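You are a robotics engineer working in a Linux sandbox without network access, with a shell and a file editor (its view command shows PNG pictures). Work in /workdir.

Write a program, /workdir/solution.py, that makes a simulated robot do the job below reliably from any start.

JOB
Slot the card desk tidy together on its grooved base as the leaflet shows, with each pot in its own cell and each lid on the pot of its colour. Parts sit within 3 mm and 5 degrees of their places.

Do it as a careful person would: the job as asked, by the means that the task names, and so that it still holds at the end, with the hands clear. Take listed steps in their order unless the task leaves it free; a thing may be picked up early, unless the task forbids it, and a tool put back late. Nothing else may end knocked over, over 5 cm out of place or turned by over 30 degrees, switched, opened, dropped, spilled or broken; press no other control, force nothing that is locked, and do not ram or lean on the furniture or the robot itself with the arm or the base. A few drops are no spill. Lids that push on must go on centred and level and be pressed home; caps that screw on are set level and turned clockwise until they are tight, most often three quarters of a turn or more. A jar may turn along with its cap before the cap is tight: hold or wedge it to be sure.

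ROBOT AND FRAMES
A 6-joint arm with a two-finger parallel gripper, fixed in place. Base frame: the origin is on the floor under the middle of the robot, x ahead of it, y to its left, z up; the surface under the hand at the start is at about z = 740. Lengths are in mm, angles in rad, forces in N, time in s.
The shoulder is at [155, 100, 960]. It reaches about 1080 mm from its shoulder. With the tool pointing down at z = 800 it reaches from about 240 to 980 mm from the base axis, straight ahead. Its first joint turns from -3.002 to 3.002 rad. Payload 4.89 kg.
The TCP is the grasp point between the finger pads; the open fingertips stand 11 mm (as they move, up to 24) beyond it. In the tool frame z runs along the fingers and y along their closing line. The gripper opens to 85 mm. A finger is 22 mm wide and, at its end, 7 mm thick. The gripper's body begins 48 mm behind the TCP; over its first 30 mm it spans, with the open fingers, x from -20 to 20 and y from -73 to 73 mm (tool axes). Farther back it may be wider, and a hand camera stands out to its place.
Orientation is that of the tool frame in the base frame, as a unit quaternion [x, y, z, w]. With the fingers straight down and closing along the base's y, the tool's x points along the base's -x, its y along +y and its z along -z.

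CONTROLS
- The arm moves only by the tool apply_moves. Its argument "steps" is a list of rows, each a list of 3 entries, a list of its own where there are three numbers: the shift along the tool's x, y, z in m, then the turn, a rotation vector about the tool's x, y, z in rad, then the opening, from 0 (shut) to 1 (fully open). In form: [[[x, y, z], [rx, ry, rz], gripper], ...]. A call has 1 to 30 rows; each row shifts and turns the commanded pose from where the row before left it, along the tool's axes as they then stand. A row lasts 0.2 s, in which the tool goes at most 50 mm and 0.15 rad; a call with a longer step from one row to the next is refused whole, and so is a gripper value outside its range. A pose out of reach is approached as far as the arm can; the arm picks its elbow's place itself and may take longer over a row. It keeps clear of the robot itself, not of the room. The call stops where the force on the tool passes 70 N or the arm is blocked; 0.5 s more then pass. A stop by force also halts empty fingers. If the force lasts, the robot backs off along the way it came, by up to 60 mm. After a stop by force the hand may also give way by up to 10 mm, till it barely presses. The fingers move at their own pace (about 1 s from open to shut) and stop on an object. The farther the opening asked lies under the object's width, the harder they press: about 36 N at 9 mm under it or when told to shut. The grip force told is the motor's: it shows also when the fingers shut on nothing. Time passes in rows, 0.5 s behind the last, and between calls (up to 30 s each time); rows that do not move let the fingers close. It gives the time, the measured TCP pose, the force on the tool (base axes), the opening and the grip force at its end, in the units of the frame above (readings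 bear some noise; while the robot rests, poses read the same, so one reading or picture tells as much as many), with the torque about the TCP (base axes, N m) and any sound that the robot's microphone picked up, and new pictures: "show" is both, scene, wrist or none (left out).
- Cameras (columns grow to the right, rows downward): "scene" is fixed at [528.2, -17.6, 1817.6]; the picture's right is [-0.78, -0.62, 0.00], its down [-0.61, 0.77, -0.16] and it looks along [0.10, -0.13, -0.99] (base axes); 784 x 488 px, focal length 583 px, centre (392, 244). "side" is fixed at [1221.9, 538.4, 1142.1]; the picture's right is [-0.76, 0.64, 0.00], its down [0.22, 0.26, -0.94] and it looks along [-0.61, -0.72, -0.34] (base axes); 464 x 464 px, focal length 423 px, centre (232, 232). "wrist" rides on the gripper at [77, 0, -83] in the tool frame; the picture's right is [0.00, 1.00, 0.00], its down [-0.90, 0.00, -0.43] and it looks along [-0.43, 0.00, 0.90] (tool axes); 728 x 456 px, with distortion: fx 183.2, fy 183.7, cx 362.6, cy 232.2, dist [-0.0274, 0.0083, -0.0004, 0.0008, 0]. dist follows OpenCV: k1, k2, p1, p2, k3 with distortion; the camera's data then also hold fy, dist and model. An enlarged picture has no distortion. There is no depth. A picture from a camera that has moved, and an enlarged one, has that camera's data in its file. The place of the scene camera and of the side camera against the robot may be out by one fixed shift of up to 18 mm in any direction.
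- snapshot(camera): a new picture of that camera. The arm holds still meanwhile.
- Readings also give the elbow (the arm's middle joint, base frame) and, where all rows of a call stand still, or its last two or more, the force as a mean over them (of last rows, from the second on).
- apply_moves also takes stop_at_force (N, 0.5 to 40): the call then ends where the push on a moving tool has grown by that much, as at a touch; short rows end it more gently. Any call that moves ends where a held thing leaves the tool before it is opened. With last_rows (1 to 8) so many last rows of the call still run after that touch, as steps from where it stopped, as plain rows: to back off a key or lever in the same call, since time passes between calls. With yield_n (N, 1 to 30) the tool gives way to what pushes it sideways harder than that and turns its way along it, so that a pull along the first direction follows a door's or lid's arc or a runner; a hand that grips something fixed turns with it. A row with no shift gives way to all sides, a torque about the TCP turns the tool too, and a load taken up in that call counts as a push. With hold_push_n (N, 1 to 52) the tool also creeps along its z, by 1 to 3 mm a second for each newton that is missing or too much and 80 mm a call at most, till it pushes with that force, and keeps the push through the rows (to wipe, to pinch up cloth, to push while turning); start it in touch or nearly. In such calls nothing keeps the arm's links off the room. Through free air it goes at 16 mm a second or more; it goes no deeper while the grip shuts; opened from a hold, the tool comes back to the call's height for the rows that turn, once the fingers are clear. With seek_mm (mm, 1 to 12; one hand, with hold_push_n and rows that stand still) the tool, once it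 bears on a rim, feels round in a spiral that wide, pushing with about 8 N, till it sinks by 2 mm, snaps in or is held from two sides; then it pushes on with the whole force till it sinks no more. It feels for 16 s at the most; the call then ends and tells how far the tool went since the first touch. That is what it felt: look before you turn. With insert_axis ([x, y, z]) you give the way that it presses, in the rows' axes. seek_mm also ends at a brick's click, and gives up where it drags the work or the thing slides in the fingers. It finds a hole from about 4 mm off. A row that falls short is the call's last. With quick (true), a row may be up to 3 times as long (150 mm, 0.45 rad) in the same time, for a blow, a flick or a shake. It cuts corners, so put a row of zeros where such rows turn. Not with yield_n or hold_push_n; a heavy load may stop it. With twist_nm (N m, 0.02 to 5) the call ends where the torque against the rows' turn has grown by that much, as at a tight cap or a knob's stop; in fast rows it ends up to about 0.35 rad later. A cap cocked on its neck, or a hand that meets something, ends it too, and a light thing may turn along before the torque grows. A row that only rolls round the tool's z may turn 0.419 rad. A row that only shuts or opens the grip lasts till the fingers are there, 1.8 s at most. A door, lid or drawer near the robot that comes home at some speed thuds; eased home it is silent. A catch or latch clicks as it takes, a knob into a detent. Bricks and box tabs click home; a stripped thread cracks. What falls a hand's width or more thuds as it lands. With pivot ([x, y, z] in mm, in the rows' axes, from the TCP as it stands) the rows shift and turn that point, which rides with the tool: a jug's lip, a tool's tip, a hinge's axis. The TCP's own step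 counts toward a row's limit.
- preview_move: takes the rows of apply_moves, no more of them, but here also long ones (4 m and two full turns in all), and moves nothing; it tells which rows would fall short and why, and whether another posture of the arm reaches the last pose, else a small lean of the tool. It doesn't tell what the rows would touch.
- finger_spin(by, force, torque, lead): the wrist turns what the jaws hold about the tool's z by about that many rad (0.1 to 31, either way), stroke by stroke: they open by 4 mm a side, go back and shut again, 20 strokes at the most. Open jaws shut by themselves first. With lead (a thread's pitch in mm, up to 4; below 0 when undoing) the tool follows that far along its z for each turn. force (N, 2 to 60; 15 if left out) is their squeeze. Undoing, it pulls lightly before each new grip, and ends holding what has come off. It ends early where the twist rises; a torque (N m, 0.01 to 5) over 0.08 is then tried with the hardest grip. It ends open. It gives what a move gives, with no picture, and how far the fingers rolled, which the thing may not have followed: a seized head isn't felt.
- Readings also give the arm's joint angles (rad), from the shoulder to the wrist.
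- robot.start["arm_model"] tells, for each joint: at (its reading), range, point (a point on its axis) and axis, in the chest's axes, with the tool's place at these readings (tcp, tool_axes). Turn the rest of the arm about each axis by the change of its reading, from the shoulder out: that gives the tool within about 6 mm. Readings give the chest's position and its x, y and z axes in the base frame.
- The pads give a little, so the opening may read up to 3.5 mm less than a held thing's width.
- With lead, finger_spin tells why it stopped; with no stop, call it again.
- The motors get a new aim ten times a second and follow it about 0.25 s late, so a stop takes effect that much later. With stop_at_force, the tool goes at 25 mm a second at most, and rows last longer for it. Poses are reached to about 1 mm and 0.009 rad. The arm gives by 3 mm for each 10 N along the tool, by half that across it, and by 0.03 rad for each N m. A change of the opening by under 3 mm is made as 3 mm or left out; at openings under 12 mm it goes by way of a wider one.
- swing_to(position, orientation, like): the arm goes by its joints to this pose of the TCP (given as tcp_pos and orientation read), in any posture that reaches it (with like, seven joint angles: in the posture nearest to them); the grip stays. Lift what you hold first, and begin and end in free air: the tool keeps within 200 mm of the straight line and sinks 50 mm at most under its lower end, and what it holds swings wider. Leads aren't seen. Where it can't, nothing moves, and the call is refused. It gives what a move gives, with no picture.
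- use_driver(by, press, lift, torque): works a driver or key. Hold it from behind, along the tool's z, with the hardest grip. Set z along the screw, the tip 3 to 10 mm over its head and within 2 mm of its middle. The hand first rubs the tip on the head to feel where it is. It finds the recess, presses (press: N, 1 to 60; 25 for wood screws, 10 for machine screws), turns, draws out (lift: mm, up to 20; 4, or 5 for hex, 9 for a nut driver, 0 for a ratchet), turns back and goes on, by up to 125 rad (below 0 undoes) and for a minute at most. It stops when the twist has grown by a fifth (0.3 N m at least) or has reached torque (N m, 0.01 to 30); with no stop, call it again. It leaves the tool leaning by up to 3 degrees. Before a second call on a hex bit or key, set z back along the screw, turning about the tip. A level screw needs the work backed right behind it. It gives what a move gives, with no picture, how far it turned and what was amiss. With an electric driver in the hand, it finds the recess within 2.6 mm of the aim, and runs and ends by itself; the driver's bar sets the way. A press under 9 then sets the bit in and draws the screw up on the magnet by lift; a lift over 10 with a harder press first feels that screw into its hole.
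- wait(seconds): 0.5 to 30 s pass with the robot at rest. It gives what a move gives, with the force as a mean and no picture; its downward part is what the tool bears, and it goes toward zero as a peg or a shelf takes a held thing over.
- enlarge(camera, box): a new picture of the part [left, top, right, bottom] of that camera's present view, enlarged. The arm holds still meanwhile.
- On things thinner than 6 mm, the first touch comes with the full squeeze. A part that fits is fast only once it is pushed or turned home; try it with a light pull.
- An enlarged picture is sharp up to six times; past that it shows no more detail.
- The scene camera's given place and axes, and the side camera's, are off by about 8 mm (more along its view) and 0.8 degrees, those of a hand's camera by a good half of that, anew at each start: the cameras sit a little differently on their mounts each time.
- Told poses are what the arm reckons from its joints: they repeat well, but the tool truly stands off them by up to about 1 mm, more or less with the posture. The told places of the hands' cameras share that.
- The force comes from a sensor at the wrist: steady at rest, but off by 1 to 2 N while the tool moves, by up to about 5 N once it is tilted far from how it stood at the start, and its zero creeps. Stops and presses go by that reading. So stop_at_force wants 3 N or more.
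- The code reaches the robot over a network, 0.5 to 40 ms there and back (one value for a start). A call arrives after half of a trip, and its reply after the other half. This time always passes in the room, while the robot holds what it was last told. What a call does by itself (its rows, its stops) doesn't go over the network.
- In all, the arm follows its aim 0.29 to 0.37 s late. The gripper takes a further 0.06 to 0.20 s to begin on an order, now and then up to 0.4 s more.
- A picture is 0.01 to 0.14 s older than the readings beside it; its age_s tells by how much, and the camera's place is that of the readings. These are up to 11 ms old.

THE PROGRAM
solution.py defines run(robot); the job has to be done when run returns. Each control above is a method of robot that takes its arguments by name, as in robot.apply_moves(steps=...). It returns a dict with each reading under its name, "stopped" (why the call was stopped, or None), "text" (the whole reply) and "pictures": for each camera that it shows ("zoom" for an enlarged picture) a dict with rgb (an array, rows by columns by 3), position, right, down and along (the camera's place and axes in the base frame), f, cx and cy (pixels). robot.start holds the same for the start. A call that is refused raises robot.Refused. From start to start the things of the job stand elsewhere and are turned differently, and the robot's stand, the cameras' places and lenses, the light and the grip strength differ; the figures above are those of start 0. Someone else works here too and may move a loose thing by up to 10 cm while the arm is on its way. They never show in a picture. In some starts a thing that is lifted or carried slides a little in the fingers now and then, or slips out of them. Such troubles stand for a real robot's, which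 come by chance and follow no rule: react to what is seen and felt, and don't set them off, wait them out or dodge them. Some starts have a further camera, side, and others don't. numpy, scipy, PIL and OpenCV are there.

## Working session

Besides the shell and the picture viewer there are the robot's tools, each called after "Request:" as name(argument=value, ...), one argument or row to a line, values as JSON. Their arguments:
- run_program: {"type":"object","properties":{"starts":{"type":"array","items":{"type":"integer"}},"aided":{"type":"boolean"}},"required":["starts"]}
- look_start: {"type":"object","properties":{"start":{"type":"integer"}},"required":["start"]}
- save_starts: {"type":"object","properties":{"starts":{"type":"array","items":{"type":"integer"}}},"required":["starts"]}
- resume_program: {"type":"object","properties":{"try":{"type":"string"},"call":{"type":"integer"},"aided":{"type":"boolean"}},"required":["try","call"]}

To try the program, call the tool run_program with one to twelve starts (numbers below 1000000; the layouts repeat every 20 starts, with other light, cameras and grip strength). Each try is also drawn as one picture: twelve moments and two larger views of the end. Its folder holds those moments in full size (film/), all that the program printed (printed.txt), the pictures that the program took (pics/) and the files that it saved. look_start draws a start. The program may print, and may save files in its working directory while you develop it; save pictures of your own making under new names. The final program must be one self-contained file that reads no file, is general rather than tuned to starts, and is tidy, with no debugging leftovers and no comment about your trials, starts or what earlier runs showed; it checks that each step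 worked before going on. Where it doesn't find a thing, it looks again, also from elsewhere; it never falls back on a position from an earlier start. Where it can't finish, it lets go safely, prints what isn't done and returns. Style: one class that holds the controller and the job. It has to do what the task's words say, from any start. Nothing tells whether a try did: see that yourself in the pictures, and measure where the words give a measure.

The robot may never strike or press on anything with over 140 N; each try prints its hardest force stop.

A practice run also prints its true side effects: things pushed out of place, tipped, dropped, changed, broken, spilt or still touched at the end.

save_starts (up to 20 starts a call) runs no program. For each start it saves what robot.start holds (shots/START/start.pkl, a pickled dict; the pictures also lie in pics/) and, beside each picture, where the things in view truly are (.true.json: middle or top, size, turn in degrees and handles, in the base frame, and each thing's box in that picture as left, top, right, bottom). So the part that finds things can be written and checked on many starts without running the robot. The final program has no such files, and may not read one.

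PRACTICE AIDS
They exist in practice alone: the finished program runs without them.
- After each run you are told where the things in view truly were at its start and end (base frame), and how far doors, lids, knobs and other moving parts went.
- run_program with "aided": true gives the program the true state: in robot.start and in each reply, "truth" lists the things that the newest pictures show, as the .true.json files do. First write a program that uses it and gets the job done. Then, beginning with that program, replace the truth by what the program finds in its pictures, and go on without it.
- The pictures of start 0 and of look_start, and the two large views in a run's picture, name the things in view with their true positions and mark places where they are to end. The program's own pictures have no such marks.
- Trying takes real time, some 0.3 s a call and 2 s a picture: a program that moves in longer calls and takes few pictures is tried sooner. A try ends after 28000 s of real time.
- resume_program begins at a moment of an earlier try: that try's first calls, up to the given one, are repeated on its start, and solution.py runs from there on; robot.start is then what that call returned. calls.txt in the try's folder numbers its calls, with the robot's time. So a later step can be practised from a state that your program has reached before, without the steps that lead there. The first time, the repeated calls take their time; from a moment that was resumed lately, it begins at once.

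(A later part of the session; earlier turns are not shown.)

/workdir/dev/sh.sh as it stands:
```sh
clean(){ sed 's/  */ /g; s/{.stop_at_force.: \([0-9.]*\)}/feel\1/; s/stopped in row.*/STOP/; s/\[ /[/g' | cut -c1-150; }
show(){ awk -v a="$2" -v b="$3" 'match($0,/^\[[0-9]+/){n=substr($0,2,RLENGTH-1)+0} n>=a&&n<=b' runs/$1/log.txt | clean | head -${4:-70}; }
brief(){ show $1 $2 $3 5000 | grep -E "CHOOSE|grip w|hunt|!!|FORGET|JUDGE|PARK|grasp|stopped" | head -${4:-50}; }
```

```bash
cd /workdir/dev; cat t_last.py; python3 t_last.py 40_56 40_43 40_76 40_97 40_44 40_45; cd ..; . dev/sh.sh; show 040_start76 305 372 70
```

```text
"""t_last.py run start... : the last picture of each run, cropped round the tidy"""
import sys
from show import *
ims=[]
for a in sys.argv[1:]:
    R=Run(a);calls=sorted(R.files)
    im=image(make_view(load(R.files[calls[-2]])))
    ims.append((im[:,100:-100],a))
sheet(ims,4,0.62)
[306 t555 c90] hold change (tool axes) [-0.22 -0.73 0.12 -0.07 0.25 -0.11]
 fit#199 track pic [307] sup 0.81/419 [-1.07 -0.33 0.08 -0. 0. 0.1 ]
 fit#200 track pic [307] sup 0.80/417 [0. -0.01 0.01 -0. 0. -0. ]
[309 t560 c91] stopped STOP
!! teal pot: it needs another hold
 fit#201 track pic [314] sup 0.87/553 [-0.01 0.36 0.06 -0. -0. 0.03]
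 fit#202 track pic [314] sup 0.87/553 [0. 2.36 0.04 -0. -0. 0.03]
 fit#203 track pic [314] sup 0.87/553 [-0. 0. 0. -0. -0. 0.]
[314 t565 c91] FORGET teal pot [877.34 17.4 784.39] 
[314 t565 c91] SEARCH teal pot [877.34 17.4 784.39]
 hunt#228 pics [317, 319, 321, 323] teal pot merit 0.95 sup 0.95/813 at [877.83 17.48 784.07] up [0. 1. -0.]
 fit#230 search pic [325, 317, 319, 321, 323] sup 0.94/1050 [0.04 0.04 -0.03 -0. 0.01 -0.03]
 fit#231 search pic [325, 317, 319, 321, 323] sup 0.94/1050 [0.04 0.04 -0.03 -0. 0.01 -0.02]
 fit#232 flip pic [325, 317, 319, 321, 323] sup 0.94/960 [0.03 0.14 0. 0.12 -0.02 -0.02]
[325 t595 c106] CHOOSE teal pot at [877.88 17.46 784.12] up [0. 1. -0.] yaw -51
[325 t595 c107] grip w 3.0 [21. 7.73 99.73] z [-0. -0.71 -0.71] x [0. 0.71 -0.71] tilt 45
 fit#233 measure pic [329] sup 0.85/222 [-0.42 -0.28 0.24 -0.12 -0.16 0.12]
 fit#234 measure pic [329] sup 0.85/222 [-0.42 -0.28 0.22 -0.09 -0.15 0.13]
 fit#235 flip pic [329] sup 0.99/162 [0.01 0.34 0.14 0.17 -0.01 -0.02]
[332 t614 c108] grasp [-0.11 0.21 0.24 0.13 -0.04 0.07] gap 2.9 30.5 F [3.1, 1.5, 0.2]
[336 t623 c108] stopped STOP
!! teal pot: something is in the way
 fit#236 check_hold pic [337] sup 0.54/128 [-0.9 -0.44 0.06 0.16 -1.47 -0.46]
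 fit#237 check_hold pic [337] sup 0.96/138 [1.68 -0.45 0.86 0.14 -3.83 -0.49]
[337 t623 c108] hold change (tool axes) [1.68 -0.45 0.86 0.14 -3.83 -0.49]
 fit#238 track pic [340] sup 0.84/698 [-0.22 -0.75 -0.02 0. -0. 0.25]
 fit#239 track pic [340] sup 0.84/697 [-0.21 1.27 -0.01 0. -0. 0.26]
 fit#240 track pic [340] sup 0.94/159 [-0. 0.49 0. 0. 0. -0.07]
 fit#241 check_hold pic [343] sup 0.68/131 [-0.27 0.39 -0.37 -0.02 0.01 0.14]
 fit#242 check_hold pic [343] sup 0.84/133 [-0.46 0.29 -0.47 0.74 -0.95 0.7 ]
[343 t635 c110] hold change (tool axes) [-0.27 0.39 -0.37 -0.02 0.01 0.14]
 fit#243 socket pic [343] sup 0.85/143 [-0.01 -0.33 -0.23 0.07 -0.01 -0.18]
[344 t636 c110] in goal [-0.61 0.47 67.59 -0.05 0.06 -0.02] F [2.5, 1.0, 0.3] gap 2.9 
[345 t638 c110] feel6 in goal [-0.02 -0.29 46.79 -0.05 0.06 -0.02] F [2.2, 1.4, -0.1] gap 2.9 
[346 t641 c110] feel6.0 in goal [0.41 -0.28 17.78 0.07 0.06 0.1 ] F [2.6, 0.6, 1.3] gap 2.9 STOP
[347 t642 c110] in goal [0.69 -1.52 19.71 0.16 -0.12 0.01] F [2.0, 0.2, -0.3] gap 2.9 
[348 t644 c110] feel6.0 in goal [0.65 -1.65 17.96 -0.08 -0.04 0.02] F [2.4, 1.0, 0.5] gap 2.9 STOP
[349 t645 c110] in goal [0.86 -0.19 19.4 -0.01 -0.18 0.07] F [3.0, 1.2, -0.9] gap 2.9 
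[350 t646 c110] feel6.0 in goal [0.6 -0.4 17.81 -0.21 0.04 0.14] F [2.2, 0.9, 0.6] gap 2.9 STOP
[351 t647 c110] in goal [0.83 0.36 19.45 0.23 -0.25 0.06] F [2.7, 1.8, -1.4] gap 2.9 
[352 t648 c110] feel6.0 in goal [0.26 -0.22 18.07 -0.07 -0.01 0.12] F [2.3, 0.9, -0.4] gap 2.9 STOP
[355 t652 c110] PRESS 849.4208018538006
[357 t658 c110] pressed to -4.118083564177937 False
 fit#244 track pic [359] sup 0.74/357 [0.56 -0.19 -0. 0. -0. -0.22]
 fit#245 track pic [359] sup 0.40/88 [-0.22 0.3 -0. 0. -0. -0.16]
 fit#246 measure pic [359] sup 0.96/146 [-0.12 1.08 -0.09 0. 0.03 -0.57]
 fit#247 measure pic [359] sup 0.96/146 [-0.38 0.87 0.33 -0.03 0.1 -0.63]
 fit#248 flip pic [359] sup 0.96/86 [0.06 0.05 0.04 -0.16 -0.12 0.05]
[359 t660 c111] JUDGE teal pot True [1.06 -0.24 0.26 0.03 -0. -0.75] base [669.63 -119.06 -145.52]
[359 t660 c111] CHOOSE green pot at [339.52 -515.61 768.62] up [-0. -0.01 1. ] yaw 51
[359 t660 c112] grip w 3.0 [0. 21. 69.43] z [0. -0. -1.] x [1. 0. 0.] tilt 0
 fit#249 measure pic [362] sup 1.00/182 [0.43 0.36 -0.05 0.04 0.32 -0.12]
 fit#250 measure pic [362] sup 1.00/182 [0.39 0.35 0.32 0.4 0.22 -0.11]
 fit#251 flip pic [362] sup 1.00/129 [-0.08 -0.02 0.22 -0.06 0.02 0.02]
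[365 t675 c113] grasp [-0.72 0.13 0.4 0.26 0.22 0.01] gap 2.9 31.1 F [0.0, 0.2, 0.5]
[368 t680 c113] FORGET green pot [497.05 -382.62 889.11] STOP
[368 t680 c113] stopped STOP
!! green pot: it slipped out of the fingers
[368 t680 c113] SEARCH green pot [497.05 -382.62 889.11]
 recognise pic 376 yellow pot merit 0.00 at [536.74 -415.76 777.84] tilt 15
 recognise pic 376 yellow lid merit 1.03 at [539.56 -399.98 759.74] tilt 0
 hunt#270 pics [372, 374, 376, 379] green pot merit 0.95 sup 0.95/907 at [428.95 -452.83 778.1 ] up [-0. -0. 1.]
 fit#281 search pic [372, 374, 376, 379] sup 0.95/907 [-0.01 0.03 0.11 -0.08 0.06 0. ]
 fit#282 search pic [372, 374, 376, 379] sup 0.95/907 [0. 0.01 0.02 0.01 -0. 0. ]
 fit#283 flip pic [372, 374, 376, 379] sup 0.93/667 [-0. -0. 0.05 -0.01 -0.03 0.06]
```

View /workdir/pics/a.png

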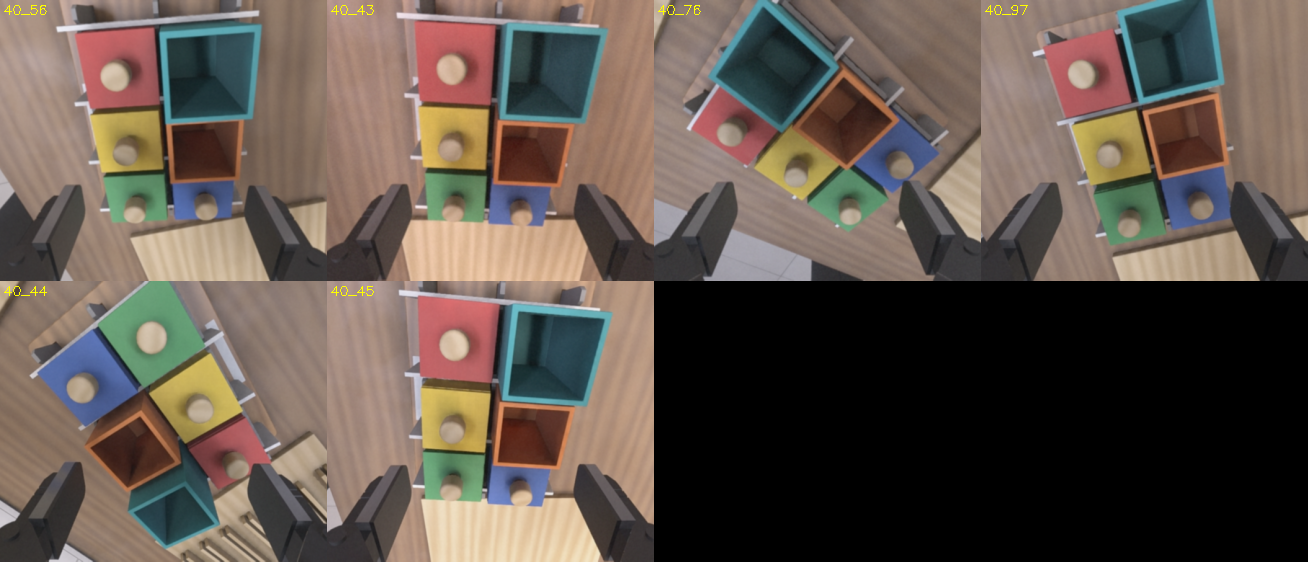

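```bash
cd /workdir; . dev/sh.sh; show 040_start76 500 535 45; echo ------; show 040_start45 285 380 95 | grep -v "feel6 \|fit#" | head -70
```

```text
[502 t918 c138] hold change (tool axes) [-0.47 0.07 -0.43 -0.04 -0.04 -0.04]
 fit#330 socket pic [502] sup 0.88/35 [-0.07 -0.1 0.17 0. -0. -0.15]
[503 t920 c138] in goal [-0.04 -0.48 32.14 -0.03 0.08 0.26] F [-0.2, 0.0, 0.0] gap 15.7 
[504 t921 c138] feel6 in goal [0.73 0.23 9.94 0.23 -0.17 -0.25] F [-0.7, -1.0, 0.1] gap 15.7 
[505 t922 c138] in goal [-0.71 0.61 9.84 0.23 -0.17 -0.25] F [-0.7, -1.2, 0.0] gap 15.7 
[506 t923 c138] in goal [-0.03 -0.34 9.64 0.23 -0.17 -0.25] F [-0.2, -1.5, 0.1] gap 15.7 
[507 t925 c138] feel8.0 in goal [0.7 -0.56 -0.06 0.03 -0.28 -0.25] F [-0.6, -0.8, 1.1] gap 15.7 STOP
[508 t926 c138] in goal [-0.77 -0.48 1.94 0.13 -0.23 -0.25] F [-0.4, -0.8, -0.3] gap 15.7 
[509 t928 c138] feel8.0 in goal [-0.8 -0.34 -0.26 0.13 -0.23 -0.25] F [0.4, -0.9, 0.6] gap 15.7 STOP
[510 t929 c138] in goal [1.84 -0.21 1.54 0.13 -0.23 -0.25] F [-1.0, -0.3, -0.9] gap 15.7 
[511 t930 c138] feel8.0 in goal [2. -0.32 -0.06 0.13 -0.23 -0.25] F [-1.0, 0.0, -0.1] gap 15.7 STOP
[512 t931 c138] in goal [0.64 -0.36 2.14 0.13 -0.23 -0.25] F [-0.5, -0.8, -0.4] gap 15.7 
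[513 t932 c138] feel8.0 in goal [0.73 -0.41 -0.26 0.13 -0.23 -0.25] F [0.0, -0.8, 0.7] gap 15.7 STOP
 fit#331 track pic [517] sup 0.68/467 [0.23 -0.55 0. 0. 0. 0.05]
 fit#332 track pic [517] sup 0.93/109 [-0.66 1.31 -0. 0. 0. -0.06]
 fit#333 measure pic [517] sup 0.69/110 [0.33 -0.41 -0.1 -0.03 -0.17 -0.45]
 fit#334 measure pic [517] sup 1.00/94 [2.23 -1.1 3.87 -1.75 -0.65 0.33]
[517 t937 c138] JUDGE yellow lid False [1.95 1.37 4.03 0.65 -1.75 0.18] base [670.44 -119.16 -145.43]
!! yellow lid: it is not seen in its place
 fit#335 track pic [519] sup 0.84/531 [1.32 -1.32 -0.02 0. 0. 0.24]
 fit#336 track pic [519] sup 0.84/535 [1.33 0.68 -0.02 0. 0. 0.25]
 fit#337 track pic [519] sup 0.99/204 [-0.64 0.23 -0. 0. 0. -0.21]
[519 t943 c139] FORGET yellow lid [654.23 -100.31 826.43] 
[519 t943 c139] SEARCH yellow lid [654.23 -100.31 826.43]
 recognise pic 522 blue lid merit 0.00 at [622.61 -185.23 763.87] tilt 27
 recognise pic 527 red lid merit 0.00 at [708.27 -53.32 767.4 ] tilt 27
 recognise pic 531 red lid merit 0.00 at [707.97 -67.05 763.18] tilt 15
 recognise pic 531 blue lid merit 0.00 at [643.65 -180.1 763.18] tilt 15
 hunt#378 pics [522, 527, 529, 531] yellow lid merit 0.77 sup 0.88/512 at [654.3 -99.44 822.92] up [-0. 0.01 1. ]
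 fit#396 search pic [522, 527, 529, 531] sup 0.91/518 [0. -0.04 0.1 0.25 0.13 0.03]
 fit#397 search pic [522, 527, 529, 531] sup 0.88/518 [-0. 0.01 -0. 0.03 0.04 0.02]
[531 t968 c154] JUDGE yellow lid True [1.33 0.7 0.45 -0.12 0.25 -0.37] base [669.25 -118.65 -145.39]
[531 t968 c154] CHOOSE red lid at [415.37 -190.63 752.45] up [0. 0. 1.] yaw 32
[531 t968 c155] grip w 15.7 [0. 0. 35.13] z [0. -0. -1.] x [1. 0. 0.] tilt 0
 fit#398 measure pic [534] sup 0.87/125 [0.29 0.23 0.1 0.11 -0.16 -0.05]
 fit#399 measure pic [534] sup 0.90/127 [0.42 0.24 0.59 0.07 -0.21 -0.07]
------
[285 t479 c45] in goal [-0.51 -1.33 67.61 -0.19 0.05 -0.07] F [0.1, 0.2, -0.6] gap 2.8 
[286 t480 c45] feel6.0 in goal [-0.46 -1.03 63.86 -0.08 0.01 -0.06] F [0.0, -0.3, 0.9] gap 2.8 STOP
[287 t481 c45] in goal [0.25 -1.19 77.71 -0.19 0.05 -0.07] F [-0.2, -0.2, -0.9] gap 2.8 
[288 t482 c45] in goal [-0.38 -0.54 77.31 -0.19 0.05 -0.07] F [-0.4, 0.3, -0.4] gap 2.8 
[290 t485 c45] in goal [-0.82 0.39 67.72 0.32 0.11 -0.05] F [-0.3, -0.1, -0.6] gap 2.8 
[291 t486 c45] in goal [0.46 -0.42 67.42 0.32 0.11 -0.05] F [-0.3, -0.1, -0.4] gap 2.8 
[292 t487 c45] in goal [0.53 0.44 67.32 0.32 0.11 -0.05] F [-0.2, -0.3, -0.6] gap 2.8 
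[293 t488 c45] in goal [-0.87 -0.61 67.42 0.32 0.11 -0.05] F [0.0, -0.5, -0.8] gap 2.8 
[294 t490 c45] in goal [0.22 0.7 67.12 0.32 0.11 -0.05] F [-0.2, -0.1, -0.7] gap 2.8 
[295 t491 c45] in goal [0.27 -0.65 67.12 0.32 0.11 -0.05] F [-0.2, 0.0, -0.7] gap 2.8 
[296 t492 c45] in goal [0.31 0.49 66.72 0.32 0.11 -0.05] F [-0.2, 0.3, -0.6] gap 2.8 
[297 t493 c45] feel6.0 in goal [-0.06 0.83 63.78 0.39 -0.04 -0.05] F [0.1, -0.1, 1.1] gap 2.8 STOP
[298 t495 c45] in goal [-0.43 0.71 77.72 0.32 0.11 -0.05] F [-0.4, 0.1, -0.5] gap 2.8 
[299 t496 c45] in goal [1.26 -0.61 77.71 -0.19 0.05 -0.07] F [-0.1, 0.1, -0.8] gap 2.8 
[301 t498 c45] in goal [2.35 0.08 67.72 0.03 -0.03 -0.06] F [0.1, -0.2, -0.4] gap 2.8 
[302 t500 c45] in goal [0.87 0.02 67.52 0.03 -0.03 -0.06] F [0.0, -0.2, -0.2] gap 2.8 
[303 t501 c45] in goal [0.87 0.02 67.52 0.03 -0.03 -0.06] F [-0.2, -0.1, -0.2] gap 2.8 
[304 t502 c45] in goal [0.87 0.02 67.52 0.03 -0.03 -0.06] F [-0.2, -0.5, -0.4] gap 2.8 
[305 t503 c45] feel6.0 in goal [1. 0.25 63.83 -0.01 -0.14 -0.06] F [-0.1, -0.2, 0.5] gap 2.8 STOP
[306 t505 c45] in goal [0.91 0.24 77.72 0.03 -0.03 -0.06] F [-0.2, -0.5, -0.6] gap 2.8 
[307 t506 c45] in goal [-0.94 -0.57 77.52 0.03 -0.03 -0.06] F [-0.2, -0.4, -0.5] gap 2.8 
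[309 t509 c45] in goal [-1.48 0.47 48.08 0.1 -0.18 -0.06] F [0.8, -1.2, 4.5] gap 2.8 
[310 t510 c45] in goal [-1.39 0.27 48.08 0.1 -0.18 -0.06] F [0.7, -1.1, 4.2] gap 2.8 
[311 t511 c45] feel6.0 in goal [-1.32 0.36 48.04 0.17 -0.32 -0.06] F [-0.1, -0.1, 1.0] gap 2.8 STOP
[312 t512 c45] in goal [-1.59 -0.74 61.44 0.17 -0.32 -0.06] F [-0.2, 0.1, -0.7] gap 2.8 
[313 t514 c45] in goal [-0.11 0.54 61.92 -0.35 0.59 -0.18] F [1.9, 1.7, 0.3] gap 2.8 
[315 t516 c45] in goal [1.85 1.7 47.97 0.2 0.15 0.31] F [3.2, 2.9, 3.8] gap 3.1 
[316 t517 c45] in goal [1.85 1.51 47.84 0.24 -0.11 0.2 ] F [2.2, 2.0, 3.4] gap 3.1 
[317 t518 c45] in goal [1.94 1.25 47.89 0.34 -0.15 0.21] F [2.8, 1.3, 3.5] gap 3.1 
[318 t520 c45] in goal [1.68 1.23 47.81 0.27 -0.36 0.2 ] F [1.2, 1.3, 3.7] gap 2.8 
[319 t521 c45] feel6.0 in goal [1.58 1.2 47.91 0.26 -0.36 0.31] F [0.7, 0.9, 1.0] gap 2.8 STOP
[320 t522 c45] in goal [2.56 0.57 61.12 0.22 -0.47 0.31] F [-0.2, -0.2, -0.8] gap 2.8 
[321 t523 c45] in goal [-1.46 -1.29 61.37 0.2 0.15 0.31] F [-0.1, -0.4, -0.5] gap 2.8 
[323 t526 c45] in goal [-1.81 -1.27 47.91 -0.18 0.05 -0.18] F [-0.3, 0.5, 3.4] gap 2.8 
[324 t527 c45] in goal [-1.47 -1.19 48.04 -0.25 0.19 -0.18] F [0.7, 1.2, 2.8] gap 2.8 
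[325 t528 c45] feel6.0 in goal [-1.21 -0.81 48.15 -0.29 0.08 -0.18] F [0.4, 0.3, 1.4] gap 2.8 STOP
[326 t529 c45] in goal [-0.33 -2.08 61.65 -0.29 0.08 -0.18] F [-0.1, -0.2, -0.5] gap 2.8 
[327 t530 c45] in goal [0.67 -0.51 61.37 0.19 0.04 -0.31] F [-0.1, 0.0, -0.3] gap 2.8 
[329 t533 c45] feel6.0 in goal [1.29 -0.82 47.79 0.05 -0.29 0.19] F [-0.2, 0.2, 1.1] gap 2.8 STOP
[330 t534 c45] in goal [1.54 -1.38 61.34 -0.06 -0.25 0.19] F [-0.1, -0.2, -0.6] gap 2.8 
[331 t535 c45] in goal [-1. 0.88 61.64 -0.06 -0.25 0.19] F [-0.4, -0.2, -0.7] gap 2.8 
[333 t538 c45] in goal [-1.32 1.62 54.4 -0.12 0.26 0.19] F [0.0, -0.1, -0.3] gap 2.8 
[334 t540 c45] feel6.0 in goal [-1.37 2.32 50.3 -0.12 0.26 0.19] F [-0.4, -0.1, 1.3] gap 2.8 STOP
[335 t541 c45] in goal [-1.59 1.31 63.75 0.03 0.33 0.19] F [-0.2, 0.2, -0.9] gap 2.8 
[336 t542 c45] in goal [-0.33 3.47 63.78 0.11 -0.18 -0.42] F [-0.3, 0.0, -0.5] gap 2.8 
[338 t545 c45] in goal [0.15 2.28 54.19 0.09 -0.18 0.2 ] F [-0.2, -0.5, -0.4] gap 2.8 
[339 t546 c45] in goal [0.22 2.35 54.09 0.09 -0.18 0.2 ] F [-0.2, -0.2, -0.6] gap 2.8 
[340 t547 c45] feel6.0 in goal [0.11 2.84 50.39 0.09 -0.18 0.2 ] F [-0.4, 0.2, 1.0] gap 2.8 STOP
[341 t548 c45] in goal [0.09 2.84 63.69 0.09 -0.18 0.2 ] F [-0.2, -0.1, -0.8] gap 2.8 
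[342 t550 c45] in goal [-0.25 -2.69 64.15 0.03 0.33 0.19] F [-0.4, -0.3, -0.5] gap 2.8 
[344 t552 c45] in goal [-0.76 -2.49 48.69 -0.09 0.26 -0.43] F [1.3, -0.2, 5.2] gap 3.1 
[345 t553 c45] in goal [-0.34 -2.44 48.64 0.05 0.33 -0.42] F [1.6, -0.2, 6.0] gap 3.1 
[346 t555 c46] feel6.0 in goal [-0.1 -2.9 48.78 0.03 0.59 -0.57] F [0.7, 0.2, 2.5] gap 3.1 STOP
[347 t556 c46] in goal [1.71 -3.21 62.37 -0.11 -0.1 -0.32] F [0.0, 0.0, -0.9] gap 2.8 
[348 t557 c46] in goal [1.81 -0.65 62.35 -0.26 0.19 0.04] F [-0.2, 0.9, -0.6] gap 2.8 
[350 t560 c46] in goal [2.68 0.57 54.09 0.35 -0.15 -0.05] F [0.5, 1.0, -0.1] gap 2.8 
[351 t561 c46] in goal [2.81 0.43 53.9 0.31 -0.25 0.06] F [0.3, 0.5, 0.0] gap 2.8 
[352 t562 c46] in goal [2.32 -0.32 54.05 0.46 -0.19 0.1 ] F [0.6, 0.4, -0.1] gap 2.8 
[353 t563 c46] in goal [2.34 -0.54 53.99 0.35 -0.15 0.1 ] F [0.1, 0.5, 0.1] gap 2.8 
[354 t564 c46] in goal [2.63 0.2 53.83 0.28 -0. -0.05] F [0.8, 1.6, -0.2] gap 2.8 
[355 t566 c46] feel6.0 in goal [1.97 0.28 49.89 0.35 -0.15 0.06] F [0.6, 0.8, 0.9] gap 2.8 STOP
[356 t567 c46] in goal [3.04 0.45 63.46 0.42 -0.3 0.1 ] F [0.0, 0.1, -0.6] gap 2.8 
[357 t568 c46] in goal [-2.79 -0.22 64.2 -0.16 0.15 0.19] F [-0.8, 0.1, -0.6] gap 2.8 
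[359 t571 c46] in goal [-2.85 -0.71 52.24 -0.25 0.19 -0.33] F [-0.1, 0.0, -0.6] gap 2.8 
[360 t572 c46] in goal [-2.77 0.72 51.9 -0.14 0.16 -0.32] F [-0.3, 0.1, -0.6] gap 2.8 
[361 t573 c46] in goal [-1.83 -0.19 51.9 -0.14 0.16 -0.32] F [-0.2, -0.1, -0.5] gap 2.8 
[362 t574 c46] in goal [-3.02 -0.45 51.94 -0.25 0.19 -0.33] F [-0.2, -0.1, -0.6] gap 2.8 
[363 t575 c46] in goal [-2.69 0.66 51.7 -0.14 0.16 -0.32] F [-0.2, 0.0, -0.4] gap 2.8 
[364 t576 c46] in goal [-2.81 -0.42 52.6 -0.14 0.16 -0.32] F [-0.1, 0.0, -0.7] gap 2.8 
[365 t578 c46] feel6.0 in goal [-2.82 -0.06 48.1 -0.18 0.05 -0.32] F [-0.1, -0.2, 1.0] gap 2.8 STOP
```

```bash
cd /workdir; . dev/sh.sh; show 040_start45 255 287 45; echo ...; show 040_start45 365 425 90 | grep -v "in goal" | head -60
```

```text
[260 t443 c45] grasp [-0.54 -0.02 -0.34 -0.06 -0.06 0.2 ] gap 2.8 36.8 F [0.2, -0.1, -0.3]
 fit#116 check_hold pic [265] sup 0.39/144 [-0.54 -0.16 -0.41 -0.07 -0.07 -0.09]
 fit#117 check_hold pic [265] sup 0.66/155 [4.41 -0.83 5.68 -0. 3.99 0.45]
[265 t454 c45] hold change (tool axes) [4.41 -0.83 5.68 -0. 3.99 0.45]
 fit#118 socket pic [265] sup 0.94/460 [-0.39 0.44 0.07 -0.02 0.06 -0.14]
[266 t455 c45] in goal [-1.8 -0.76 63. -0.14 0.16 -0.32] F [2.3, 1.6, 0.6] gap 2.8 
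[267 t457 c45] feel6 in goal [-0.38 -0.1 49.51 -0.19 0.05 -0.07] F [0.7, 0.1, -0.2] gap 2.8 STOP
[268 t458 c45] in goal [0.45 -0.07 53.78 -0.15 -0.21 -0.18] F [0.8, 1.3, -1.4] gap 2.8 
[269 t459 c45] in goal [0.37 -0.01 53.78 -0.15 -0.21 -0.18] F [0.5, 1.0, -1.1] gap 2.8 
[270 t461 c45] feel6.0 in goal [-0.52 0.26 48.31 -0.18 0.05 -0.18] F [1.9, 1.3, 0.6] gap 2.8 STOP
[271 t462 c45] in goal [0.82 0.22 61.79 -0.19 -0.32 -0.07] F [0.2, -0.1, -1.1] gap 2.8 
[272 t463 c45] in goal [0.24 1.25 61.75 -0.12 -0.46 -0.07] F [-0.3, 0.0, -0.4] gap 2.8 
[273 t465 c45] feel6 in goal [-0.8 1.99 50.31 0.39 0.32 0.21] F [0.7, 0.7, 0.4] gap 2.8 STOP
[274 t466 c45] in goal [-0.62 1.86 54.22 0.31 0.11 0.2 ] F [-0.3, 0.4, -0.5] gap 2.8 
[275 t467 c45] in goal [-0.44 1.26 54.21 0.4 0.32 0.06] F [1.5, 0.7, -0.1] gap 2.8 
[276 t468 c45] in goal [-0.15 1.45 54.41 0.44 0.43 -0.05] F [1.9, 1.4, 0.2] gap 2.8 
[277 t470 c45] feel6.0 in goal [-0.39 1.22 50.24 0.37 0.58 -0.16] F [0.1, 0.0, 0.5] gap 2.8 STOP
[278 t471 c45] in goal [0.73 0.48 64.17 -0.06 0.11 0.45] F [0.1, 0.3, -1.0] gap 2.8 
[279 t472 c45] in goal [-0.51 -0.77 63.97 0.47 0.18 -0.05] F [0.0, -0.2, -1.0] gap 2.8 
[280 t473 c45] feel6 in goal [-0.51 -0.64 63.72 0.32 0.11 -0.05] F [0.1, -0.1, 0.6] gap 2.8 STOP
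[281 t474 c45] in goal [0.49 -1.38 67.91 -0.19 0.05 -0.07] F [-0.3, 0.2, -0.6] gap 2.8 
[282 t475 c45] in goal [-0.57 -1.4 67.81 -0.19 0.05 -0.07] F [-0.2, 0.4, -0.6] gap 2.8 
[283 t476 c45] in goal [0.62 -1.23 67.91 -0.19 0.05 -0.07] F [-0.1, 0.1, -0.4] gap 2.8 
[284 t478 c45] in goal [-0.51 -1.33 67.61 -0.19 0.05 -0.07] F [0.0, 0.0, -0.4] gap 2.8 
[285 t479 c45] in goal [-0.51 -1.33 67.61 -0.19 0.05 -0.07] F [0.1, 0.2, -0.6] gap 2.8 
[286 t480 c45] feel6.0 in goal [-0.46 -1.03 63.86 -0.08 0.01 -0.06] F [0.0, -0.3, 0.9] gap 2.8 STOP
[287 t481 c45] in goal [0.25 -1.19 77.71 -0.19 0.05 -0.07] F [-0.2, -0.2, -0.9] gap 2.8 
...
!! orange pot: it does not go in
 fit#119 check_hold pic [367] sup 0.72/153 [0.17 -0.05 0.34 0.29 0.03 -0.07]
 fit#120 check_hold pic [367] sup 0.70/153 [0.04 -0.02 0.61 0.34 0.08 -0.09]
[367 t579 c46] hold change (tool axes) [0.17 -0.05 0.34 0.29 0.03 -0.07]
 fit#121 track pic [370] sup 0.93/613 [5.25 -0.38 0.01 0. 0. -0.01]
 fit#122 track pic [370] sup 0.93/613 [-0.74 -0.38 0. 0. 0. -0.01]
 fit#123 track pic [370] sup 0.97/150 [-0.27 0.2 -0. 0. -0. 0. ]
 fit#124 check_hold pic [373] sup 0.49/153 [0.2 0.46 0.25 0.02 0.12 0.05]
 fit#125 check_hold pic [373] sup 0.93/151 [-4.03 0.93 6.78 -0.41 -3.44 -0.32]
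[373 t589 c47] hold change (tool axes) [-4.03 0.93 6.78 -0.41 -3.44 -0.32]
 fit#126 socket pic [373] sup 0.80/565 [0.03 -0.61 0.24 0.08 0.01 0.08]
 fit#127 track pic [383] sup 0.85/612 [0.01 -0.12 -0.01 0. 0. 0.05]
 fit#128 track pic [383] sup 0.85/226 [-0.25 0.11 -0. 0. 0. -0.08]
 fit#129 measure pic [383] sup 0.97/167 [0.75 -0.48 0.16 -0.13 -0.05 -0.09]
 fit#130 measure pic [383] sup 0.96/164 [0.23 -0.43 0.56 -0.16 0.24 -0.17]
 fit#131 flip pic [383] sup 0.93/108 [-0.21 -0.21 -0.52 0.04 -0.2 0.13]
[383 t604 c48] JUDGE orange pot True [0.43 0.11 0.2 0.05 -0.13 -0.02] base [724.02 -134.37 -139.92]
[383 t604 c48] CHOOSE teal pot at [319.83 -455.95 786.06] up [0. -0. 1.] yaw 77
[383 t604 c49] grip w 3.0 [0. 21. 91.93] z [0. -0. -1.] x [1. 0. 0.] tilt 0
 fit#132 measure pic [386] sup 0.97/211 [-0.21 0.14 0.15 0.07 0.15 -0.01]
 fit#133 measure pic [386] sup 0.98/209 [-0.2 0.14 0.18 0.31 0.23 -0.03]
 fit#134 flip pic [386] sup 0.96/155 [-0.1 0.04 0.17 0. 0.04 -0.06]
[389 t616 c49] grasp [-0.1 0.18 0.2 -0.23 0.17 0.02] gap 2.8 36.8 F [-0.2, 0.0, 0.1]
[391 t620 c50] FORGET teal pot [320.29 -456.75 904. ] STOP
[391 t620 c50] stopped STOP
!! teal pot: it slipped out of the fingers
[391 t620 c50] SEARCH teal pot [320.29 -456.75 904. ]
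 recognise pic 395 yellow pot merit 0.00 at [504.23 -429.21 773. ] tilt 0
 recognise pic 395 yellow lid merit 0.76 at [514.41 -438.13 762.11] tilt 2
 hunt#139 pics [395, 397, 400, 402] teal pot merit 0.95 sup 0.95/876 at [237.24 -421.44 762.71] up [0. -1. -0.]
 fit#164 search pic [404, 395, 397, 400, 402] sup 0.94/1062 [0.01 0.15 0.01 -0.01 -0.01 0.04]
 fit#165 search pic [404, 395, 397, 400, 402] sup 0.94/1062 [0.01 0.15 0.02 -0.01 -0.01 0.04]
 fit#166 flip pic [404, 395, 397, 400, 402] sup 0.93/972 [-0.02 -0.12 0.03 -0.12 0.01 -0.03]
[404 t653 c64] CHOOSE teal pot at [237.23 -421.43 762.56] up [0. -1. -0.] yaw 58
[404 t653 c71] grip w 45.0 [-0. -14.58 72. ] z [0. 1. -0.] x [-0. 0. 1.] tilt 0
 fit#167 measure pic [408] sup 0.95/188 [-0.22 -0.76 -0.22 -0.42 -0.03 0.05]
 fit#168 measure pic [408] sup 0.95/188 [-0.23 -0.88 -0.25 -0.49 -0.02 0.05]
 fit#169 flip pic [408] sup 1.00/128 [0. -0.14 0.06 -0.07 -0.01 -0.02]
[411 t672 c71] grasp [-0.43 -0.15 -0.33 0.12 0.1 -0.07] gap 45.3 20.5 F [0.1, 0.9, 0.8]
[412 t674 c71] PARK
 fit#170 check_hold pic [416] sup 0.88/156 [0.07 -0.07 0.04 -0.06 0.03 0.01]
 fit#171 check_hold pic [416] sup 0.87/156 [0.07 -0.07 0.04 -0.11 0.01 0.01]
[416 t686 c73] hold change (tool axes) [0.07 -0.07 0.04 -0.06 0.03 0.01]
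 fit#172 track pic [417] sup 0.91/199 [-0.38 -0.57 0.02 -0. -0. -0.27]
 fit#173 track pic [417] sup 0.91/200 [-0.15 -0.01 0. -0. 0. -0. ]
[419 t690 c73] stopped STOP
!! teal pot: it needs another hold
 fit#174 track pic [424] sup 0.90/568 [0.35 -0.75 0.1 0. 0. -0.1 ]
 fit#175 track pic [424] sup 0.89/570 [0.32 3.25 0.06 0. 0. -0.11]
 fit#176 track pic [424] sup 0.90/572 [-0.01 -0. 0. 0. 0. -0.01]
[424 t698 c74] FORGET teal pot [883.68 97.97 784.9 ] 
[424 t698 c74] SEARCH teal pot [883.68 97.97 784.9 ]
 hunt#178 pics [427, 429, 431, 435] teal pot merit 0.96 sup 0.96/786 at [884.04 97.77 785.15] up [-1. 0. 0.]
 fit#203 search pic [437, 427, 429, 431, 435] sup 0.95/1002 [0.55 0.18 0.04 0.02 -0.16 0.06]
 fit#204 search pic [437, 427, 429, 431, 435] sup 0.94/1002 [0.56 0.18 0.04 0.02 -0.16 0.06]
 fit#205 flip pic [437, 427, 429, 431, 435] sup 0.92/1152 [0.11 -0.01 0.04 -0.02 -0.16 0.01]
```

```bash
cd /workdir/dev; cp -r src src_v10; cat src/a_geometry.py
```

```text
"""Slots the card desk tidy together on its grooved base, in the order of its leaflet.

Lengths are in mm and angles in rad. A pose is a 4x4 matrix; a box is (pose of its middle, half sizes).
"""
from contextlib import suppress
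from itertools import permutations, product
from types import SimpleNamespace as Record

import cv2
import numpy as np
from scipy.spatial.transform import Rotation

TABLE_Z, BOARD_Z, BASE_Z = 740.0, 749.0, 758.0
CARD = 3.0
PITCH = 50.0
GROOVE_LENGTH, GROOVE_WIDTH, GROOVE_DEPTH = 178.0, 4.0, 10.0
RACK_PITCH, RAIL_HEIGHT, RAIL_REACH = 34.0, 12.0, 58.0
LANES = [(lane - 3) * RACK_PITCH for lane in range(7)]
POT = 45.0
PLUG, LID_Z = 6.0, 810.0
LEVELS = [TABLE_Z, BASE_Z - GROOVE_DEPTH, BOARD_Z, BASE_Z, BOARD_Z + RAIL_HEIGHT, LID_Z]
FULL_GAP = 85.0
UP = np.array([0.0, 0.0, 1.0])

# Hue from, hue to (degrees), least and most saturation.
COLOURS = {"red": (-20, 8.5, 0.42, 1), "orange": (9, 29, 0.52, 1), "yellow": (35, 60, 0.47, 1),
           "green": (85, 160, 0.25, 1), "teal": (163, 199, 0.33, 1), "blue": (216, 245, 0.33, 1),
           "grey": (0, 360, 0, 0.16)}
PAINTS = [colour for colour in COLOURS if colour != "grey"]
BASE_TINT = np.array([1.0, 0.787, 0.6])


# ---------------------------------------------------------------- geometry

def replaced(record, **changes):
    return Record(**{**vars(record), **changes})


def column(records, name):
    return np.array([getattr(record, name) for record in records])


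def pose(position=(0, 0, 0), turn=(0, 0, 0)):
    """A pose from a position and a rotation vector or matrix."""
    T = np.eye(4)
    turn = np.asarray(turn, float)
    T[:3, :3] = turn if turn.ndim == 2 else cv2.Rodrigues(turn)[0]
    T[:3, 3] = position
    return T


def flat(x, y, z, yaw=0.0):
    return pose((x, y, z), (0, 0, yaw))


def downward(position=(0, 0, 0), yaw=0.0, pitch=0.0):
    """The tool pointing down, its x along yaw, then pitched about its closing line."""
    return flat(*position, yaw) @ pose(turn=(np.pi, 0, 0)) @ pose(turn=(0, pitch, 0))


def inverse(T):
    return pose(-T[:3, :3].T @ T[:3, 3], T[:3, :3].T)


def apply(T, points):
    return np.asarray(points, float) @ T[:3, :3].T + T[:3, 3]


def twist(T):
    """Position and rotation vector of a pose, as six numbers."""
    return np.concatenate([T[:3, 3], Rotation.from_matrix(T[:3, :3]).as_rotvec()])


def nudged(T, step):
    return T @ pose(step[:3], step[3:])


def shifted(T, offset):
    return pose(offset) @ T


def raised(T, height):
    return shifted(T, UP * height)


def backed(T, distance):
    return T @ pose((0, 0, -distance))


def heading(T):
    return np.arctan2(T[..., 1, 0], T[..., 0, 0])


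def length(v):
    return np.linalg.norm(v, axis=-1)


def unit(v):
    return v / np.maximum(length(v), 1e-9)[..., None]


def apart(A, B):
    """The distance and the angle between two poses."""
    change = twist(inverse(A) @ B)
    return length(change[:3]), length(change[3:])


def box(x, y, z):
    """A box from its three spans; a single number stands for a span to both sides."""
    spans = np.sort([(-span, span) if np.isscalar(span) else span for span in (x, y, z)]).astype(float)
    return pose(spans.mean(1)), (spans[:, 1] - spans[:, 0]) / 2


def placed(T, boxes):
    return [(T @ middle, half) for middle, half in boxes]


def corners(boxes):
    signs = np.array(list(product((-1, 1), repeat=3)))
    return np.concatenate([apply(middle, signs * half) for middle, half in boxes])


def hidden(eyes, points, boxes, shrink=0.25):
    """Which points a box hides from the eye, or from their eyes."""
    out = np.zeros(len(points), bool)
    for middle, half in boxes:
        back = inverse(middle)
        start = apply(back, points)
        way = apply(back, eyes) - start
        way[np.abs(way) < 1e-9] = 1e-9
        low, high = (shrink - half - start) / way, (half - shrink - start) / way
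        enter, leave = np.minimum(low, high).max(1), np.maximum(low, high).min(1)
        out |= (enter < leave) & (leave > 0) & (enter < 1)
    return out


def distances(points, boxes):
    """How far each point lies from each box."""
    middles, halves = (np.array(entries) for entries in zip(*boxes))
    local = np.einsum("mji,...mj->...mi", middles[:, :3, :3], points[..., None, :] - middles[:, :3, 3])
    return length(np.maximum(np.abs(local) - halves, 0))


def clearance(frames, boxes, others, enough=25.0):
    """For each of the frames, the least room between the boxes that ride with it and the others."""
    room = np.full(len(frames), enough)
    if not (len(frames) and boxes and others):
        return room
    mine = (frames[:, None] @ np.array([middle for middle, _ in boxes])).reshape(-1, 4, 4)
    sizes = np.tile([half for _, half in boxes], (len(frames), 1))
    i, j = np.nonzero(distances(mine[:, :3, 3], others) - length(sizes)[:, None] < enough)
    theirs, halves = (np.array(entries)[j] for entries in zip(*others))
    edges = mine[i, :3, :3].transpose(0, 2, 1) @ theirs[:, :3, :3]
    offset = np.einsum("pji,pj->pi", theirs[:, :3, :3], mine[i, :3, 3] - theirs[:, :3, 3])
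    crossed = np.cross(np.eye(3)[:, None], edges[:, None]).reshape(-1, 9, 3)
    axes = np.concatenate([np.broadcast_to(np.eye(3), edges.shape), edges, crossed], axis=1)
    gaps = (np.abs(axes @ offset[..., None]) - np.abs(axes) @ halves[..., None]
            - np.abs(axes @ edges.transpose(0, 2, 1)) @ sizes[i, :, None])[..., 0]
    gaps = np.where(length(axes) > 1e-3, gaps / np.maximum(length(axes), 1e-3), -np.inf)
    np.minimum.at(room, i // len(boxes), gaps.max(1))
    return room
```

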